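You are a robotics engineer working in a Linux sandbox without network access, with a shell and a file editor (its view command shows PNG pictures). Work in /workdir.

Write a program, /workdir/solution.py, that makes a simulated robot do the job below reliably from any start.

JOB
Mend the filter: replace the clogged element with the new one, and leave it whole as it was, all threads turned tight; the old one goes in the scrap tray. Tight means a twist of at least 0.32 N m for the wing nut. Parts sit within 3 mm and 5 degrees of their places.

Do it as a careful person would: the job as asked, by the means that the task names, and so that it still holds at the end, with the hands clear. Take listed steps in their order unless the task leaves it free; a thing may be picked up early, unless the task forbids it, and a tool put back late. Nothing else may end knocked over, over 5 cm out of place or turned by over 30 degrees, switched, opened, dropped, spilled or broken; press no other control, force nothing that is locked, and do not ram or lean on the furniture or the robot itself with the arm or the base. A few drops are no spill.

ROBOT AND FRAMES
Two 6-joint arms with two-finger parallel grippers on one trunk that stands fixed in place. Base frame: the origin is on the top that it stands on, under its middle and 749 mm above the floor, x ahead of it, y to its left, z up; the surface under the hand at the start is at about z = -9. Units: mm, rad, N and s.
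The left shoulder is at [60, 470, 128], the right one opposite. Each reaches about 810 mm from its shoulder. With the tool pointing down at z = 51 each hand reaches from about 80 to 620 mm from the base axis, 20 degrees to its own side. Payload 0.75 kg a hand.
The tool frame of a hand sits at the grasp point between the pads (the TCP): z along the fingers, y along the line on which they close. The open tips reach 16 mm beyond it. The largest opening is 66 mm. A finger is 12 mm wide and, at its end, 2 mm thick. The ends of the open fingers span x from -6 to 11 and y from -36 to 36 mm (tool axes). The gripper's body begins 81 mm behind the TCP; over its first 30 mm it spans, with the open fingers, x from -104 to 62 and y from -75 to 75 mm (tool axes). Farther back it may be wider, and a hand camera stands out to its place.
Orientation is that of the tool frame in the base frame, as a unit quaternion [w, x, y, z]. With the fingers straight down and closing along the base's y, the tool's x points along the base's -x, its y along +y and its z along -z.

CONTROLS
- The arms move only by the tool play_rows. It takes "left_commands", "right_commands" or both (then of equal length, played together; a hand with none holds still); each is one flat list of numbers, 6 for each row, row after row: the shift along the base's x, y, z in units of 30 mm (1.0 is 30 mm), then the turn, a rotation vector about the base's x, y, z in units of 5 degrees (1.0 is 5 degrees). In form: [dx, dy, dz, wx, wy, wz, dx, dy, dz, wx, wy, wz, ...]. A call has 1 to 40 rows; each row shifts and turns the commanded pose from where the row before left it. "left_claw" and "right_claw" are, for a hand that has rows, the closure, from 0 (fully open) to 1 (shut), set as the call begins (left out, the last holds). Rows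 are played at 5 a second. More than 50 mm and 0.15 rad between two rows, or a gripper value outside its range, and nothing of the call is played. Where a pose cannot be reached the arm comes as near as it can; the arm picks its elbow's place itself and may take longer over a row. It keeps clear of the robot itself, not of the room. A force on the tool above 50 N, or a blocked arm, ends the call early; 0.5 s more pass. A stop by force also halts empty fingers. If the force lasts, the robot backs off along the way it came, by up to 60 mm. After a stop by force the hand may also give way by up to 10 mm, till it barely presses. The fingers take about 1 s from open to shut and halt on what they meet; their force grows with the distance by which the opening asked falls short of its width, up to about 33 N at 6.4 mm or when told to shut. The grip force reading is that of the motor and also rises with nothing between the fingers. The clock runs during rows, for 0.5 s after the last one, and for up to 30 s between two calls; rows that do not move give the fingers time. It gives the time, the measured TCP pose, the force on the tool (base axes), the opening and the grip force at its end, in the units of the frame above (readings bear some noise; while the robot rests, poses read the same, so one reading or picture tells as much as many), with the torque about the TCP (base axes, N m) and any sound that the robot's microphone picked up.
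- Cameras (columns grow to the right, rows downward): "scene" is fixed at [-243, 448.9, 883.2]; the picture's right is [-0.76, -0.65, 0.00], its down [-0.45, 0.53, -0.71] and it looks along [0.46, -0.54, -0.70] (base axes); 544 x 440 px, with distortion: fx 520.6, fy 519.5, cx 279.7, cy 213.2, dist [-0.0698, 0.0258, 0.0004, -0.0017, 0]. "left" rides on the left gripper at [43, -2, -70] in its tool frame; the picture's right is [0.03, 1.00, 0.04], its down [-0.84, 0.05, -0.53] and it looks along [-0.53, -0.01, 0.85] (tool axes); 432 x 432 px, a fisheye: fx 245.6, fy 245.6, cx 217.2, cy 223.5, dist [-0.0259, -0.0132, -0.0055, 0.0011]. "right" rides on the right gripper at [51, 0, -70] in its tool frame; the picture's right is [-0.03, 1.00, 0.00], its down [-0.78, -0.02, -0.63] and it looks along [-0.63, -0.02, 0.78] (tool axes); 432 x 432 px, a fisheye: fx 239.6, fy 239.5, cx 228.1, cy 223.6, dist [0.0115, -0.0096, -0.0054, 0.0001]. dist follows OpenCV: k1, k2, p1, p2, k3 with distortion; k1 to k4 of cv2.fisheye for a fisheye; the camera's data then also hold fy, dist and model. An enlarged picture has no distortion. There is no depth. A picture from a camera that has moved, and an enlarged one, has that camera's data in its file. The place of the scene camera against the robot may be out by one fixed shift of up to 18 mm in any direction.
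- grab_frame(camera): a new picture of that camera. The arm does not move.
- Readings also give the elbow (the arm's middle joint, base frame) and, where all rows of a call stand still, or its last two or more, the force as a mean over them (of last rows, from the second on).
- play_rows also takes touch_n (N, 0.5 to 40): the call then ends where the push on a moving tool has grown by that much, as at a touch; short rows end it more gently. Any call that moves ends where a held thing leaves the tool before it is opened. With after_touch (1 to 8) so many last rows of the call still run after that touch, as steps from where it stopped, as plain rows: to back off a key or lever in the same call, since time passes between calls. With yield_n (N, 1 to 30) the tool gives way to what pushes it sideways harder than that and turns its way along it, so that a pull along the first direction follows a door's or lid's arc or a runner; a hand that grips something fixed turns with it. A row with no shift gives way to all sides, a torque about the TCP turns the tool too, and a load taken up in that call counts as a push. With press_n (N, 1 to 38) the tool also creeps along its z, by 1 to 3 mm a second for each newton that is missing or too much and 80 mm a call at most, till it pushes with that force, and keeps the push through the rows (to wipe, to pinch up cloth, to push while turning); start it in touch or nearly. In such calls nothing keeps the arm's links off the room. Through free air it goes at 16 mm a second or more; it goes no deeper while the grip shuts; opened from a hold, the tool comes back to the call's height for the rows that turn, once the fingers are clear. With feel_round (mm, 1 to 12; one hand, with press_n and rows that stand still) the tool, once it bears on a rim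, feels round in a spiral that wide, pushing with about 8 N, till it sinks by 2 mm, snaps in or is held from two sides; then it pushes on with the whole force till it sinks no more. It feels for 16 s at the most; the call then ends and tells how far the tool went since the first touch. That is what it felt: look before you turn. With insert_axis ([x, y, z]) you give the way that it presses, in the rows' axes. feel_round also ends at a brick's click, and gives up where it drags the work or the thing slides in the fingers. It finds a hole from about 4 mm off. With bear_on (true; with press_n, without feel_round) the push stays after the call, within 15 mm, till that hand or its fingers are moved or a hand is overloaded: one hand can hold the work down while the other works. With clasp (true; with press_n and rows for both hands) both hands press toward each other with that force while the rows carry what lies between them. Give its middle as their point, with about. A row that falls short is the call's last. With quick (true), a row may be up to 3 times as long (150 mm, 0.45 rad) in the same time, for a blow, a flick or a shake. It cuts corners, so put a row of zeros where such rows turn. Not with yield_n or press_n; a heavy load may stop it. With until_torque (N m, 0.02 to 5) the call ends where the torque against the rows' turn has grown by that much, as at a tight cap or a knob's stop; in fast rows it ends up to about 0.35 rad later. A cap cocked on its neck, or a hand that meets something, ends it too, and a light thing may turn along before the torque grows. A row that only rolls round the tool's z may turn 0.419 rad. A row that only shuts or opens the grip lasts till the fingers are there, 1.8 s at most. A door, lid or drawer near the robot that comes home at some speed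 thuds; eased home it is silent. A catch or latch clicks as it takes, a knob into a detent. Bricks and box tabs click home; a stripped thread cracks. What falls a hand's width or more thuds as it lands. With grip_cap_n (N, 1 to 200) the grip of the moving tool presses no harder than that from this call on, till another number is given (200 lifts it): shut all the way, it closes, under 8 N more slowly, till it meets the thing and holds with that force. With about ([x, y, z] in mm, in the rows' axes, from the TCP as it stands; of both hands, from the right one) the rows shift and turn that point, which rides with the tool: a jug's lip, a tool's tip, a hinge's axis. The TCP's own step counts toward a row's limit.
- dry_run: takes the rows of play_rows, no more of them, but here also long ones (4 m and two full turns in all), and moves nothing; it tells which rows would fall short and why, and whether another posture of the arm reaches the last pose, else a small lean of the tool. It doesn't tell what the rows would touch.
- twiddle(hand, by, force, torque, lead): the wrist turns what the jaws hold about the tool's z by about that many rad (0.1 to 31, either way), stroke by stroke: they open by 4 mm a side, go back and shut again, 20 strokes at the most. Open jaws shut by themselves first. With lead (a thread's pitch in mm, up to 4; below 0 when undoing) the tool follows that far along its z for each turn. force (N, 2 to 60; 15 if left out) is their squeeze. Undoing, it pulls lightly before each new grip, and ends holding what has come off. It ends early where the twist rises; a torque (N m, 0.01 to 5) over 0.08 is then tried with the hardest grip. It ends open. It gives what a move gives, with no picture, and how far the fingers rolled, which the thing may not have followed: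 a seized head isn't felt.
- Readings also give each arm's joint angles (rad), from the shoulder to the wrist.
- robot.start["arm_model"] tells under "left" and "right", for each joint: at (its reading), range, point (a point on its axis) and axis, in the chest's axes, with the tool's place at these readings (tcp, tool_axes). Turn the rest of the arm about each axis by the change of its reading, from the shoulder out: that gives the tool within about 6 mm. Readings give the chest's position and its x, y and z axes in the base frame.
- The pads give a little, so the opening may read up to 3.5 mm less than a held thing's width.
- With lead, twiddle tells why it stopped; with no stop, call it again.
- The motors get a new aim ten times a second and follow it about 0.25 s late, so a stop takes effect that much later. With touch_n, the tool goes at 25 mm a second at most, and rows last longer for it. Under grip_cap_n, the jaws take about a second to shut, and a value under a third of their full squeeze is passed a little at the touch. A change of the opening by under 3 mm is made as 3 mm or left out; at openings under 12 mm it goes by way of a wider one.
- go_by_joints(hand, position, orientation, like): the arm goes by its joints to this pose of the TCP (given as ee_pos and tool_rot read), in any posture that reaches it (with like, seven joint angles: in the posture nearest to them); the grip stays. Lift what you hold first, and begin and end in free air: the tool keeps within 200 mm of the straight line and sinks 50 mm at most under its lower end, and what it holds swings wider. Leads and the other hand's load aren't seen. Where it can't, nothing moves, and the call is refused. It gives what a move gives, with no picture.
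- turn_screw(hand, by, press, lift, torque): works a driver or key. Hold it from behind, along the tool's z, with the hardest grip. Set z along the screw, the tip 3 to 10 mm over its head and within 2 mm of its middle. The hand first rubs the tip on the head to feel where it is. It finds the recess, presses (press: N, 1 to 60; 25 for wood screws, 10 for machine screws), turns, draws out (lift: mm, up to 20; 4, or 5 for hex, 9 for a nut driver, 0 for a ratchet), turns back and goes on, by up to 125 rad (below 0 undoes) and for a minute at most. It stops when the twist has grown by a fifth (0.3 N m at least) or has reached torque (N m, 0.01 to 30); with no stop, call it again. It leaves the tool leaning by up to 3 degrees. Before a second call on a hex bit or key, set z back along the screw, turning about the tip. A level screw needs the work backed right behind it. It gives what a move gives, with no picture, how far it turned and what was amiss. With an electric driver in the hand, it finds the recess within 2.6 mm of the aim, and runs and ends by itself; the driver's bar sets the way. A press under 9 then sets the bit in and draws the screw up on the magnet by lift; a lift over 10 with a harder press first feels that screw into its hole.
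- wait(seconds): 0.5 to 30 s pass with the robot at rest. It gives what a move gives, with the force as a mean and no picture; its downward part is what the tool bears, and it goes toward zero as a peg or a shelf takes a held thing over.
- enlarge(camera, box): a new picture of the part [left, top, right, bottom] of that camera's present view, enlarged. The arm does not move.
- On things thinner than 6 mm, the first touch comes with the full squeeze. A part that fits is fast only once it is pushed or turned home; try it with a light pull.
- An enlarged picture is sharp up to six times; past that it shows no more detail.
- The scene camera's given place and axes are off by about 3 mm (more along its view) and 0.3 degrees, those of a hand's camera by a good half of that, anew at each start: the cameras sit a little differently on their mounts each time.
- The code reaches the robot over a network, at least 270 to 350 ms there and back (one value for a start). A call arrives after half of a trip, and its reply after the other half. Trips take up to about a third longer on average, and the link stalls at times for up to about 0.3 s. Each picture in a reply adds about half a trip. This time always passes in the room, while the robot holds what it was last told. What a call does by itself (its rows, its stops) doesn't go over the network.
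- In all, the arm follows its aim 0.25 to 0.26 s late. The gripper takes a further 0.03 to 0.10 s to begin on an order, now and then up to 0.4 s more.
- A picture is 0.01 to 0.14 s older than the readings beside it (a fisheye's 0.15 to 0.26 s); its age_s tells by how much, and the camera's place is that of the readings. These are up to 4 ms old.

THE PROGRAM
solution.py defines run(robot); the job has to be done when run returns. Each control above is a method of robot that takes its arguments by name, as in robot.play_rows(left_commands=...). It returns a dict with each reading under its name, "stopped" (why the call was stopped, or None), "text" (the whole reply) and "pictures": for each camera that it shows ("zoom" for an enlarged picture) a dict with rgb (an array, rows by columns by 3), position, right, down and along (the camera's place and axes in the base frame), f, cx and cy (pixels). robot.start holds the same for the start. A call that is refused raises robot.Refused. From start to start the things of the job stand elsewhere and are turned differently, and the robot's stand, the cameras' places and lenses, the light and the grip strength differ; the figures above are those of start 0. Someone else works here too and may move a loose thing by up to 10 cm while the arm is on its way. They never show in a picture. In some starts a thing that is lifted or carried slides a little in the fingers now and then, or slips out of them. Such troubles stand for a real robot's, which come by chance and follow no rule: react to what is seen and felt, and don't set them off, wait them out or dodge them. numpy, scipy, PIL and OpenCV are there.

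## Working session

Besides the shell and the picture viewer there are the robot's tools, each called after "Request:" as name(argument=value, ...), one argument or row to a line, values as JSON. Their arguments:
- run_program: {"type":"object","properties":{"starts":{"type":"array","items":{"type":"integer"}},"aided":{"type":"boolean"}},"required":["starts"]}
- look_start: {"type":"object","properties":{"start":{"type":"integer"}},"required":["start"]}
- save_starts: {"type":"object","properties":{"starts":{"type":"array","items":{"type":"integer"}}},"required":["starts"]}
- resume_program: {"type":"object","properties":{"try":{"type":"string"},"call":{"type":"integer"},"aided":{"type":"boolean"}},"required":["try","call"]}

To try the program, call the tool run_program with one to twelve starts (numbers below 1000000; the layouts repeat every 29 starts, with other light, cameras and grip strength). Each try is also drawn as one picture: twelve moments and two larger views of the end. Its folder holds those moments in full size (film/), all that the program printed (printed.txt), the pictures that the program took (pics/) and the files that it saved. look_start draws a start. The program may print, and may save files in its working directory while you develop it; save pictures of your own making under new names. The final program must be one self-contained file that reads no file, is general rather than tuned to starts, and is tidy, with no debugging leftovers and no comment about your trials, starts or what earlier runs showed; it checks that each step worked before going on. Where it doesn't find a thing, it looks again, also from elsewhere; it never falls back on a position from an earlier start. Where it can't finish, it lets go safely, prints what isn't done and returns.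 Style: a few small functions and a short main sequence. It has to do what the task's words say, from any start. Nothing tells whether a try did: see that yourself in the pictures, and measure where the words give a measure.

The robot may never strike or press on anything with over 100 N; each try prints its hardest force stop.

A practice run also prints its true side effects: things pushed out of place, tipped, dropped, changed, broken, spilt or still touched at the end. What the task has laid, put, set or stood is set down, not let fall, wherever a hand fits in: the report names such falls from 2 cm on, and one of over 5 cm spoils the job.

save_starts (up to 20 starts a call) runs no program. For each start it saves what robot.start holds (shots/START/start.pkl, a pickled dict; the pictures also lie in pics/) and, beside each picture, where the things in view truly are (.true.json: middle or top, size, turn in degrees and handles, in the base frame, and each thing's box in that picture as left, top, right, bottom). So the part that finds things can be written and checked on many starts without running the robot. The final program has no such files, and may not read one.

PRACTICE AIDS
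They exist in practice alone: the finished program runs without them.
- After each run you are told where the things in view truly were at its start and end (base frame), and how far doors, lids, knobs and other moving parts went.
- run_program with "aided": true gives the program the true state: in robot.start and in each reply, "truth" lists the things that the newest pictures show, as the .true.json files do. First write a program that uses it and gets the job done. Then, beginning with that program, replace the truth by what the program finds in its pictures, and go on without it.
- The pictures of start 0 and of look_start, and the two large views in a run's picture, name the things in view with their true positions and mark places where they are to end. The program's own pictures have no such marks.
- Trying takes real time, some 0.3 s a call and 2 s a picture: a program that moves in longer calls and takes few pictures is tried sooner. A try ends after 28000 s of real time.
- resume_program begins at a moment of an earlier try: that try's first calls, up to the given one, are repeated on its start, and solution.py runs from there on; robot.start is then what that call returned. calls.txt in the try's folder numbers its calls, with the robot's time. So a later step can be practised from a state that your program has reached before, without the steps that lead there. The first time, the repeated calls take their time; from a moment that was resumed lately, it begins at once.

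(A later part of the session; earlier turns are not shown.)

```bash
cd /workdir && cat src/f_bench.py src/g_hand.py
```

```text
# ---------------------------------------------------------------- the things on the bench

STUD_TOP, THREAD_TOP = 147.0, 140.6


class Part:
    """A loose part. Its frame lies in the middle of its foot; the fingertips hold it at hold above that."""

    def __init__(self, name, outline, base, scale, **sizes):
        self.name, self.outline = name, scaled(outline, scale)
        self.radius, self.height, self.hold = (sizes[key] * scale for key in ("radius", "height", "hold"))
        self.span = sizes.get("span", 58) * scale
        self.winged = "span" in sizes
        self.frame = self.seat = raised(base, sizes["seat"] * scale)
        self.held = None


class Bench:
    """The arms, the filter's pose and size, and where its parts were last seen."""

    def __init__(self, arms, base, scale):
        self.arms = sorted(arms, key=lambda arm: norm(arm.shoulder - base[:3, 3]))
        self.base, self.scale = base, scale
        self.stud_top = base[2, 3] + STUD_TOP * scale
        self.nut = Part("wing nut", nut_outline, base, scale, radius=22, height=24, hold=2, seat=132.6, span=18)
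        self.cover = Part("cover", cover_outline, base, scale, radius=29, height=14, hold=4, seat=120)
        self.ring = Part("sight ring", ring_outline, base, scale, radius=29, height=26, hold=11, seat=94)
        self.old = Part("old element", old_outline, base, scale, radius=29, height=58, hold=38, seat=36)
        self.new = Part("new element", new_outline, base, scale, radius=29, height=58, hold=38, seat=36)
        self.parts = [self.nut, self.cover, self.ring, self.old, self.new]

    def obstacles(self, site):
        """Points on the mast, the stud and the parts, except on what stands at the site of the work."""
        posts = [(pose(), 27, 700), (pose(), 52, 45), (self.base, 5, STUD_TOP * self.scale)]
        posts += [(part.frame, part.radius, part.height) for part in self.parts]
        return np.vstack([apply(frame, circle(radius, z, ANY, 12)[0]) for frame, radius, top in posts
                          if norm((frame - site)[:2, 3]) > 20 for z in np.arange(top, 0, -30)])

    def on_stud(self, frame):
        return norm((frame - self.base)[:2, 3]) < 25

    def table(self, height=0.0):
        """A square grid of points over the table, 5 mm apart."""
        x, y = np.mgrid[-100:600:5, -700:700:5]
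        return np.dstack([x, y, np.full(x.shape, self.base[2, 3] + height)])


def match(view, part, frames, tilt=0.01):
    """The likeliest pose of a part, at or near one of these, and the share of its outline that shows there."""
    best = frames[scores(view, part.outline, frames, 1.5).argmax()]
    frame, _, share = fit(view, part.outline, best, [2, 2, 2, tilt, tilt, 0.2], 1.5)
    return frame, share


def sight(arm, part, guess, reach, heights=(-3, 0, 3)):
    """Looks for a part standing close to a guess, as match."""
    view = arm.look(hull(guess, part.radius + reach + 5, min(heights), max(heights) + part.height))
    frames = shifted(guess, np.vstack([grid(reach, max(reach / 8, 1)) + Z * z for z in heights]))
    if part.winged:
        frames = np.vstack([frames @ turn(Z * yaw) for yaw in np.arange(-12, 13) * np.pi / 24])
    log_see(arm, part, view, guess, *match(view, part, frames), reach, 0)  # DEBUG
    return match(view, part, frames)


def see(arm, part, guess, reach=6.0, heights=(-3, 0, 3)):
    """Measures anew where a part stands."""
    frame, share = sight(arm, part, level(guess), reach, heights)
    if share < 0.5:
        raise Trouble(f"the {part.name} is not where it was expected")
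    part.frame = level(frame)


def overviews(bench, arm):
    """Pictures of the table all round the arm's resting place."""
    take_turn(bench, arm)
    for yaw in np.array([0, 1, -1, 2, -2]) * -np.sign(arm.shoulder[1]):
        travel(bench, arm, arm.hand(arm.home, yaw))
        yield arm.look()


def search(bench, part):
    """Looks over the table till the part is found standing on it."""
    places = bench.table().reshape(-1, 3)
    for arm in sorted(bench.arms, key=lambda arm: norm(arm.shoulder - part.frame[:3, 3] + 100 * Y)):
        for view in overviews(bench, arm):
            near = places[norm((places - view.camera[:3, 3])[:, :2]) < 400]
            frames = shifted(pose(), near)
            frames[:, :3, :3] = rot(np.arctan2(*(view.camera[:3, 3] - near).T[1::-1])[:, None] * Z)
            marks = scores(view, part.outline, frames, 4)
            for _ in range(3):
                best = frames[marks.argmax()]
                marks[norm(near - best[:3, 3]) < 50] = -1
                frame, share = sight(arm, part, best, 8)
                around = view.tinge(apply(frame, circle(50, 0, ANY)[0]), NOT_GREEN)
                print('search', part.name, frame[:3, 3], share, np.mean(around < -0.04))  # DEBUG
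                if share > 0.7 and np.mean((around < -0.02) | (around > 0.15)) > 0.3:
                    part.frame = level(frame)
                    return
    raise Trouble(f"the {part.name} was not found")


def room_on(table, view):
    """For each point of the table: how far round it the picture shows plain green."""
    shades = ndimage.median_filter(np.log(np.nan_to_num(view.sample(view.project(table))) + 20), (3, 3, 1))
    plain = ndimage.morphological_gradient(shades, (3, 3, 1)).max(-1) < 0.2
    green = ndimage.median_filter(view.tinge(table, NOT_GREEN), 7) < -0.015
    return ndimage.distance_transform_edt(np.pad(plain & green, 1), 5)[1:-1, 1:-1]


def free_spot(bench, arm, part):
    """A pose on bare table, with room for the hand round it."""
    table = bench.table()
    taken = [(pose(), 75), (bench.base, 75)] + [(other.frame, 0) for other in bench.parts if other is not part]
    apart = np.min([norm((table - frame[:3, 3])[..., :2]) - size for frame, size in taken], 0)
    handy = (apart > 105) & (np.abs(norm((table - arm.shoulder)[..., :2]) - 340) < 120)
    for least in (85, 60):
        for view in overviews(bench, arm):
            room = room_on(table, view) * handy
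            costs = norm(table - bench.base[:3, 3]) - 2 * np.minimum(room, 115) - np.minimum(table[..., 0], 130)
            if room.max() > least:
                return pose(table[room > least][costs[room > least].argmin()])
    raise Trouble(f"there is no room to lay the {part.name} down")


def tray_in(bench, view):
    """The middle of the tray's floor, if the picture shows the whole tray."""
    table = bench.table(28)
    red = (view.tinge(table, NOT_GREEN) > 0.1) & (view.tinge(table, BRASS) > 0.3)
    for border in cv2.findContours(red.astype(np.uint8), cv2.RETR_EXTERNAL, cv2.CHAIN_APPROX_NONE)[0]:
        middle, sides, _ = cv2.minAreaRect(table[border[:, 0, 1], border[:, 0, 0], :2].astype(np.float32))
        min(sides) < 50 or print('tray', np.round(middle), np.round(sides))  # DEBUG
        if 105 < min(sides) < 175 and 130 < max(sides) < 205:
            return pose([*middle, bench.base[2, 3] + 4])
    return None


def find_tray(bench):
    for arm in sorted(bench.arms, key=lambda arm: arm.side):
        for view in overviews(bench, arm):
            if (tray := tray_in(bench, view)) is not None:
                return tray
    raise Trouble("the scrap tray was not found")


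# ---------------------------------------------------------------- picking and placing

HAND_BOXES = np.array([[(-104, -75, -230), (70, 75, -81)], [(-25, -55, -81), (20, 55, TIP)],
                       [(30, -25, -100), (70, 25, -55)]])


def clearance(tool, points):
    """How far the hand keeps off these points; below 0 if they lie inside it."""
    local = apply(inv(tool), points)[:, None]
    outside = np.maximum(HAND_BOXES[:, 0] - local, local - HAND_BOXES[:, 1])
    return np.min(norm(np.maximum(outside, 0)) + np.minimum(outside.max(-1), 0))


def crowding(tools, points):
    return max(0, 25 - min(clearance(tool, points) for tool in tools)) / 10


def aloft(bench, tool, below=0.0):
    """The pose straight above at which the fingers, and what hangs this far below them, clear the filter."""
    return raised(tool, max(0, bench.base[2, 3] + 158 * bench.scale + 12 + TIP + below - tool[2, 3]))


def travel(bench, arm, target):
    """Goes up, across, round the mast if that is in the way, and down to a pose."""
    if norm((target - arm.tool)[:2, 3]) > 10 or norm(rotvec(target[:3, :3] @ arm.tool[:3, :3].T)) > 0.2:
        below = arm.part.hold if arm.part else 0
        start, end = aloft(bench, arm.tool, below), aloft(bench, target, below)
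        if (start - arm.tool)[2, 3] > 2:
            arm.move(start, 15, free=False)
        between = [arm.true_pose(joints) for joints in arm.course(end, 50)[0]]
        mast = np.vstack([hull(pose(), 27, z, z + 30) for z in range(150, 600, 60)])
        tightest = min(between, key=lambda tool: clearance(tool, mast))
        if crowding([tightest], mast) > crowding([start, end], mast) + 0.3:
            arm.move(pose(unit(tightest[:3, 3] * [1, 1, 0]) * 200 + tightest[2, 3] * Z, tightest[:3, :3]))
        arm.move(end)
    arm.move(target, 15)


def take_turn(bench, arm):
    """Sends every other arm out of this one's way."""
    for other in bench.arms:
        if other is not arm and norm(other.tool[:3, 3] - other.home) > 20:
            travel(bench, other, other.hand(other.home))
    return arm


def grip_pose(arm, part, frame, yaw, lean=0.0):
    tips = arm.hand(frame[:3, 3] + Z * part.hold, yaw, lean)
    return tips @ pose((-1.5 if part.winged else -3.4, 0, -TIP))


def wing_yaws(arm, frame):
    """The hand's yaws at which the fingers close across the nut's wings."""
    yaws = wrap(heading(frame[:, 0]) - heading(frame[:3, 3] - arm.shoulder) + np.array([0, np.pi]))
    return yaws[np.abs(yaws) < 2.8]


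def best_yaw(bench, arm, part, frame, lean, yaws=np.linspace(-2.4, 2.4, 25)):
    """The cost and the yaw of the handiest grip on the part at this place."""
    points, choices = bench.obstacles(frame), [(np.inf, 0.0)]
    for yaw in yaws:
        low = grip_pose(arm, part, frame, yaw, lean)
        high = aloft(bench, low, part.hold)
        if arm.reaches(low) and arm.reaches(high):
            choices.append((0.3 * abs(yaw) + crowding([low, (low + high) / 2, high], points), yaw))
    return min(choices)


def plan(bench, part, goal):
    """The arm and the lean that suit both the part's place and the goal."""
    choices = [(lean + sum(best_yaw(bench, arm, part, frame, lean)[0] for frame in (part.frame, goal)), arm, lean)
               for arm in bench.arms for lean in ([0.0] if part.winged else np.arange(0, 0.9, 0.08))]
    cost, arm, lean = min(choices, key=lambda choice: choice[0])
    print('plan', part.name, arm.side, 'lean %.2f cost %.2f' % (lean, cost), part.frame[:3, 3], goal[:3, 3])  # DEBUG
    if cost > 8:
        raise Trouble(f"no hand gets at the {part.name}")
    return take_turn(bench, arm), lean


def holds(arm, part):
    return arm.part is part and -5 < arm.width - part.span < 4


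def seize(arm, part):
    arm.claw(1)
    arm.part, part.held = part, inv(arm.tool) @ part.frame
    if not holds(arm, part):
        raise Trouble(f"the fingers did not close on the {part.name}")


def check_hold(arm, part):
    """Measures how the part sits in the fingers, in which it may have slid."""
    if not holds(arm, part):
        raise Trouble(f"the {part.name} has left the fingers")
    tips, slides = pose(Z * TIP), grid(10, 1.25)[:, [0, 2, 1]]
    frames = np.vstack([arm.tool @ shifted(tips @ turn(Y * swing) @ inv(tips) @ part.held, slides)
                        for swing in np.linspace(-0.3, 0.3, 13)])
    view = arm.look(hull(arm.tool @ part.held, part.radius + 10, -5, part.height))
    kept, slid = match(view, part, (arm.tool @ part.held)[None]), match(view, part, frames, 0.03)
    frame, share = slid if slid[1] > kept[1] + 0.06 else kept
    print('    hold %.2f %.2f' % (kept[1], slid[1]))  # DEBUG
    log_see(arm, part, view, arm.tool @ part.held, frame, share, 10, 1)  # DEBUG
    if share > 0.5:
        part.held = inv(arm.tool) @ frame


def pick(bench, arm, part, lean):
    """Looks at the part from close above, lowers the open fingers round it and grips it."""
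    over = part.height - part.hold
    for height, reach in ((max(over + 35, 70), 14), (over + 8, 4)):
        yaws = {"yaws": wing_yaws(arm, part.frame)} if part.winged else {}
        yaw = best_yaw(bench, arm, part, part.frame, lean, **yaws)[1]
        travel(bench, arm, raised(grip_pose(arm, part, part.frame, yaw, lean), height))
        see(arm, part, part.frame, reach)
    grip = grip_pose(arm, part, part.frame, yaw, lean)
    arm.settle(raised(grip, over + 6))
    if arm.lower(grip) > 3:
        raise Trouble(f"the fingers did not get round the {part.name}")
    arm.settle(grip, 0.7)
    seize(arm, part)
    show(arm, 'shut', grip)  # DEBUG


def upright_over(tool, held, goal):
    """The tool's pose, near the given one, that stands the held part upright at the goal."""
    tool = turn(np.cross((tool @ held)[:3, 2], Z)) @ tool
    return pose((goal - tool @ held)[:3, 3]) @ tool


def bring(bench, arm, part, goal, tool):
    """Carries the held part to above the goal; returns the tool's pose, near the one given, that puts it there."""
    entry = bench.stud_top - goal[2, 3] if bench.on_stud(goal) else 50
    travel(bench, arm, raised(upright_over(tool, part.held, goal), entry + 20))
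    for _ in range(2):
        check_hold(arm, part)
        tool = upright_over(tool, part.held, goal)
        arm.settle(raised(tool, entry + 6), 0.4 if bench.on_stud(goal) else 1.5)
    return tool


def slip_on(bench, arm, part, goal, tool):
    """Lowers the held part over the stud, feeling round for it if the hole misses."""
    tool, offsets = bring(bench, arm, part, goal, tool), grid(2.6, 1.1)
    for offset in offsets[np.argsort(norm(offsets))]:
        target = pose(offset) @ tool
        if offset.any():
            arm.rise(4)
            arm.settle(raised(target, (arm.tool - target)[2, 3]))
        left = arm.lower(target, 6)
        show(arm, 'slip', tool)  # DEBUG
        if left < 2.5 and holds(arm, part):
            return
    raise Trouble(f"the {part.name} does not go onto the stud")


def let_go(arm, closure=0.0):
    arm.rise(0)
    arm.claw(closure)
    arm.part = None


def place(bench, arm, part, goal, lean):
    """Sets the held part down at the goal and checks that it stands there."""
    tool = grip_pose(arm, part, goal, best_yaw(bench, arm, part, goal, lean)[1], lean)
    if bench.on_stud(goal):
        slip_on(bench, arm, part, goal, tool)
    elif abs(arm.lower(bring(bench, arm, part, goal, tool), 15)) > 12:
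        raise Trouble(f"the {part.name} did not come down on the table")
    let_go(arm)
    part.frame = level(arm.tool @ part.held)
    arm.rise(part.height - part.hold + 15)
    see(arm, part, part.frame, 10)
```

```bash
cd /workdir && cat src/h_nut.py src/i_main.py dev/dbg.py tools/ed.py tools/common.py; ls tools runs
```

```text
# ---------------------------------------------------------------- the wing nut

HALF_STROKE = 1.6
TIGHT = 0.85


def hover_over_nut(bench):
    """Brings the nearer hand over the stud; returns it and the yaw round which it has room for a half turn."""
    arm, nut, points = plan(bench, bench.nut, bench.nut.seat)[0], bench.nut, bench.obstacles(bench.base)

    def cost(middle):
        tools = [grip_pose(arm, nut, nut.seat, middle + yaw) for yaw in np.linspace(-1.7, 1.7, 15)]
        return 0.1 * abs(middle) + np.mean([crowding([tool], points) ** 2 for tool in tools])

    middle = min(np.linspace(-1.2, 1.2, 13), key=cost)
    travel(bench, arm, raised(grip_pose(arm, nut, nut.frame, middle), 35))
    return arm, middle


def grip_nut(bench, arm, near):
    """Turns the open hand to about this yaw, looks at the nut and grips it low on its hub; returns the yaw."""
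    nut = bench.nut
    arm.roll(arm.roll_to(arm.hand(arm.tool[:3, 3], near)))
    see(arm, nut, nut.frame, 4)
    off = wrap(wing_yaws(arm, nut.frame)[0] - near, np.pi)
    yaw = near + np.sign(off) * max(abs(off) - 0.3, 0)
    yaw -= np.pi * np.sign(yaw) * (abs(yaw) > 2.85)
    gap = (nut.frame - nut.seat)[2, 3]
    arm.settle(raised(grip_pose(arm, nut, nut.frame, yaw), 1 - np.clip(gap, 0, 3)), 0.8, 8)
    seize(arm, nut)
    return yaw


def lift_nut(bench, arm):
    """Pulls lightly on the held nut; tells whether it has come off the stud."""
    if arm.rise(4) < 1.5 or arm.rise(5) < 2:
        return False
    check_hold(arm, bench.nut)
    return (arm.tool @ bench.nut.held)[2, 3] > bench.stud_top - 3


def unscrew(bench):
    """Turns the nut off in half turns; ends holding it."""
    arm, middle = hover_over_nut(bench)
    for _ in range(22):
        arm.roll(grip_nut(bench, arm, middle - HALF_STROKE) - middle - HALF_STROKE)
        show(arm, 'off', bench.nut.frame)  # DEBUG
        if (bench.nut.frame - bench.base)[2, 3] > (THREAD_TOP - 2) * bench.scale and lift_nut(bench, arm):
            return
        let_go(arm, 0.1)
    raise Trouble("the wing nut does not come off")


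def turn_down(arm, angle, step):
    """Turns the held nut clockwise, in shorter steps once it resists; tells whether it has come tight."""
    while angle > 0.01:
        arm.roll(min(step, angle))
        angle -= step
        if arm.twist > 0.27:
            show(arm, 'tight')  # DEBUG
            step = 0.04
        if arm.twist > TIGHT:
            return True
    return False


def tighten(bench, nut):
    """Turns the nut down the stud in half turns till it is tight on the cover."""
    shift(bench, nut, on_thread)
    arm, middle = hover_over_nut(bench)
    for stroke in range(22):
        yaw = grip_nut(bench, arm, middle + HALF_STROKE)
        wary = stroke < 2 or (nut.frame - nut.seat)[2, 3] < 2
        arm.rise(-3)
        tight = turn_down(arm, yaw - middle + HALF_STROKE, 0.13 if wary else 0.8)
        show(arm, 'on', nut.frame)  # DEBUG
        let_go(arm, 0.1)
        if tight:
            break
    arm.rise(40)
    see(arm, nut, nut.frame, 4)
    if not tight or (nut.frame - nut.seat)[2, 3] > 2.5:
        shift(bench, nut, aside)
        raise Trouble("the wing nut did not come tight on the cover")


# ---------------------------------------------------------------- the job
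# A destination gives the pose to which a part still has to go, or None once it is there.

def aside(bench, part):
    return free_spot(bench, bench.arms[0], part) if bench.on_stud(part.frame) else None


def in_tray(bench, part):
    tray = find_tray(bench)
    return tray if norm((tray - part.frame)[:3, 3]) > 40 else None


def on_seat(bench, part):
    return part.seat if norm((part.seat - part.frame)[:3, 3]) > 3.5 else None


def on_thread(bench, part):
    start = raised(bench.base, THREAD_TOP * bench.scale)
    return start if not bench.on_stud(part.frame) or (part.frame - start)[2, 3] > 3 else None


def shift(bench, part, destination):
    """Takes a part to its destination and checks that it is there."""
    if (goal := destination(bench, part)) is None:
        return
    arm, lean = plan(bench, part, goal)
    if part.winged and bench.on_stud(part.frame):
        unscrew(bench)
    else:
        pick(bench, arm, part, lean)
    place(bench, arm, part, goal, lean)
    if destination(bench, part) is not None:
        raise Trouble(f"the {part.name} did not come to its place")


def relocate(bench, part):
    """Finds a part again: on the stud, or else anywhere on the table."""
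    arm = take_turn(bench, bench.arms[0])
    travel(bench, arm, within_reach(arm, bench.base[:3, 3] + Z * (STUD_TOP * bench.scale + 60)))
    frame, share = sight(arm, part, part.seat, 4, range(-3, 13, 3))
    arm.robot.grab_frame(camera='scene')  # DEBUG
    if share > 0.6:
        part.frame = level(frame)
    else:
        search(bench, part)


def free_hands(bench):
    """Lets go of a part that is on the stud, sets any other down on the table, and raises the hands."""
    for arm in bench.arms:
        part = arm.part
        if part and holds(arm, part):
            arm.rise(0)
            frame = arm.tool @ part.held
            if not (bench.on_stud(frame) and frame[2, 3] < bench.stud_top - 4):
                lean = np.arccos(min(1, -arm.tool[2, 2]))
                place(bench, arm, part, free_spot(bench, arm, part), lean)
        let_go(arm)
        arm.move(aloft(bench, arm.tool), 15, free=False)


def persist(bench, step, part, *more):
    """Does a step; after a mishap it frees the hands, finds the part again and starts the step over."""
    for attempt in range(7):
        try:
            if attempt:
                free_hands(bench)
                relocate(bench, part)
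            return step(bench, part, *more)
        except Trouble as trouble:
            print(f"Trying again: {trouble}")
    free_hands(bench)
    raise Trouble(f"the {part.name} could not be handled")


def run(robot):
    arms = [Arm(robot, side) for side in ("left", "right")]
    try:
        bench = Bench(arms, *survey(robot, arms))
        search(bench, bench.new)
        for part in (bench.nut, bench.cover, bench.ring):
            persist(bench, shift, part, aside)
        persist(bench, shift, bench.old, in_tray)
        for part in (bench.new, bench.ring, bench.cover):
            persist(bench, shift, part, on_seat)
        persist(bench, tighten, bench.nut)
        take_turn(bench, None)
        print("Done")
    except (Trouble, robot.Refused) as trouble:
        print(f"Not done: {trouble}")

import pickle,builtins
np.set_printoptions(precision=1,suppress=True,linewidth=200)
BLIND=()
SEEN=[];LOW=[];ARMS=[]
def print(*a):
    with open('log.txt','a') as f: builtins.print(*a,file=f)
    if str(a[0]).startswith(('Trying','Not done','Done')): builtins.print(*a)
def show(arm,tag='',ref=None):
    r=arm.reply;d=arm.side;T=arm.tool
    print(' ',tag,'t%.0f'%r['time'],T[:3,3]-(0 if ref is None else ref[:3,3]),'q7 %.2f lag %.3f'%(arm.joints[6],arm.aim[6]-arm.joints[6]),'Fz',r[d+'_contact_force'][2],'T',arm.twist,'w',arm.width)
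def log_see(arm,part,view,guess,frame,share,reach,tilt):
    SEEN.append(1)
    with open('seen.pkl','ab') as f: pickle.dump(dict(name=part.name,lens={**view.lens,'rgb':cv2.imencode('.png',np.asarray(view.lens['rgb'],np.uint8))[1]},gains=arm.gains,camera=view.camera,tool=arm.tool,guess=guess,frame=frame,share=share,reach=reach,tilt=tilt,width=arm.width,seat=part.seat,scale=part.height/{'w':24,'c':14,'s':26,'o':58,'n':58}[part.name[0]]),f)
    print('    see%d'%(len(SEEN)-1),part.name,'%.2f'%share,'d',(frame-guess)[:3,3],'seat',(frame-part.seat)[:3,3],'tilt',np.degrees(frame[:2,2]),'hand',apply(inv(arm.tool),frame[:3,3]))
_note=Arm.note
def note(self,reply):
    _note(self,reply)
    ex=[l for l in reply['text'].split('\n') if not l.startswith(('left','right','chest','time'))]
    if ex and reply['time']>0: print('TEXT',reply['time'],self.side,*ex)
Arm.note=note
_play=Arm.play
def play(self,aims,**o):
    q0=self.joints;a0=self.aim
    try: _play(self,aims,**o)
    finally:
        import sys
        names=[];fr=sys._getframe(1)
        while fr and len(names)<4: names.append(fr.f_code.co_name);fr=fr.f_back
        L=sys._getframe(1).f_locals
        with open('moves.pkl','ab') as f: pickle.dump(dict(side=self.side,t=self.reply['time'],q0=q0,a0=a0,q=self.joints,aim=self.aim,bias=self.bias,load=self.load(self.joints),tool=self.tool,target=L.get('target'),course=L.get('course'),leads=L.get('leads'),free=L.get('free'),names=names,F=self.reply[self.side+'_contact_force'],T=self.reply[self.side+'_ft_torque'],w=self.width),f)
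Arm.play=play
def sub(f,*pairs):
    f='/workdir/'+f;s=open(f).read()
    for a,b in zip(pairs[::2],pairs[1::2]):
        assert s.count(a)==1,(s.count(a),a);s=s.replace(a,b)
    open(f,'w').write(s)
def func(f,name,text):
    """replace a top-level function/class or a method (name starting with 4 spaces)"""
    import re
    f='/workdir/'+f;s=open(f).read();ind=name[:len(name)-len(name.lstrip())]
    m=re.search(r'^%s(def|class) %s\b.*?(?=\n+^ {0,%d}\S|\Z)'%(ind,name.strip(),len(ind)),s,re.S|re.M);assert m,name
    s=s[:m.start()]+text.strip('\n')+s[m.end():]
    open(f,'w').write(re.sub(r'\n{4,}','\n\n\n',s).rstrip('\n')+'\n')
import sys,pickle,glob,os,json
for f in sorted(glob.glob('/workdir/src/*.py')): exec(compile(open(f).read(),f,'exec'))
np.set_printoptions(precision=2,suppress=True,linewidth=190)
def draw(view,k=2,label=''):
    im=cv2.resize(np.array(view.lens['rgb']),None,fx=k,fy=k,interpolation=cv2.INTER_CUBIC)
    if hasattr(view,'dbg'):
        px,n,o,c,s=view.dbg
        for p,nn,oo,cc,ss in zip(px,n,o,c,s):
            q=(p+nn*ss+.5)*k-.5
            if np.abs(q).max()<5000: cv2.circle(im,tuple(np.round(q).astype(int)),1,(0,255,0) if cc>.3 and abs(oo-ss)<1.2 else (255,0,0),-1)
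    cv2.putText(im,label,(4,14),0,.5,(255,255,0),1)
    return im
def montage(ims,cols,out='/workdir/v/m.png'):
    h=max(i.shape[0] for i in ims);w=max(i.shape[1] for i in ims)
    W=np.zeros((h*((len(ims)+cols-1)//cols),w*cols,3),np.uint8)
    for k,i in enumerate(ims): W[h*(k//cols):h*(k//cols)+i.shape[0],w*(k%cols):w*(k%cols)+i.shape[1]]=i
    cv2.imwrite(out,W[...,::-1])
def loadpic(f):
    p=json.load(open(f[:-4]+'.json'));p['rgb']=cv2.imread(f)[...,::-1].copy();return p
def joint(views,outl,G,keys,F,widths,shared=False,gsig=3,psig=[50,50,50,1,1,1],group=None,anchor=None):
    """outl(i,eye,g) ; optimise dims G[keys] and poses F"""
    n=len(F);K=len(keys)
    for width in widths:
        H=np.zeros((K+6*n,)*2);b=np.zeros(K+6*n);E=[]
        for i,v in enumerate(views):
            j=0 if shared else group[i] if group else i;fr=F[j];eye=apply(inv(fr),v.camera[:3,3])
            P,T,C=outl(i,eye,G);px=v.project(apply(fr,P));nr=unit(v.project(apply(fr,P+.1*T))-px)[:,::-1]*[-1,1]
            J=[((v.project(apply(fr,outl(i,eye,{**G,k:G[k]+1e-4})[0]))-px)*nr).sum(1) for k in keys]+[((v.project(apply(fr@step_pose(s),P))-px)*nr).sum(1) for s in np.eye(6)*1e-4]
            J=np.transpose(J)/1e-4;o,c=edge_offsets(v,px,nr,C,max(width,1.5));w=c/(1+(o/(.7*width))**2)**2
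            ix=np.r_[:K,K+6*j:K+6*j+6];H[np.ix_(ix,ix)]+=J.T*w@J;b[ix]+=J.T@(w*o);E+=list(np.abs(o[c>.5]));v.dbg=px,nr,o,c,0*o
        if anchor: b[K:]-=np.concatenate([step_of(inv(a)@f)/np.square(psig) for a,f in zip(anchor,F)])
        s=np.linalg.solve(H+np.diag(1/np.square(np.r_[[gsig]*K,np.tile(psig,n)])),b)
        for k,x in zip(keys,s):G[k]+=x
        for j in range(n):F[j]=F[j]@step_pose(s[K+6*j:K+6*j+6])
    print('median px',np.median(E).round(3),{k:round(float(v),2) for k,v in G.items()})

def readpose(r,side):
    w,x,y,z=r[side+'_tool_rot']
    return pose(r[side+'_ee_pos'],Rotation.from_quat([x,y,z,w]).as_matrix())
def loadseen(run):
    out=[]
    with open(glob.glob(f'/workdir/runs/{run}/seen.pkl')[0],'rb') as f:
        while 1:
            try: d=pickle.load(f)
            except EOFError: return out
            d['lens']['rgb']=cv2.imdecode(d['lens']['rgb'],1);out.append(d)
def viewof(d):
    v=View(d['lens'],d['gains']);v.camera=d['camera'];return v
def loadmoves(run):
    out=[]
    with open(glob.glob(f'/workdir/runs/{run}/moves.pkl')[0],'rb') as f:
        while 1:
            try: out.append(pickle.load(f))
            except EOFError: return out
runs:
003_start0
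004_start0
005_start0
006_start0
006_start13
006_start18
006_start28
006_start5
006_start9
007_start10
007_start16
008_start0
008_start13
009_start16
010_start16
011_start16
012_start16
013_start16
014_start16
014_start28
014_start5
014_start9
015_start28
016_start16
016_start28
017_start16
017_start2
017_start28
017_start3
018_start2
018_start28
019_start0
019_start1
019_start10
019_start11
019_start16
019_start2
019_start4
019_start5
019_start6
019_start7
019_start8
019_start9

tools:
cal1.py
common.py
ctl1.py
ctl2.py
ed.py
fing1.py
fing2.py
fitkin.py
fr.py
fr2.py
geo0.py
geo1.py
geo2.py
green.py
kin2.py
mont.py
mv.py
new2.py
nut0.py
nut1.py
nut2.py
old2.py
out1.py
prof.py
room.py
seen.py
sfm.py
slides.py
sum.py
t_spot.py
```

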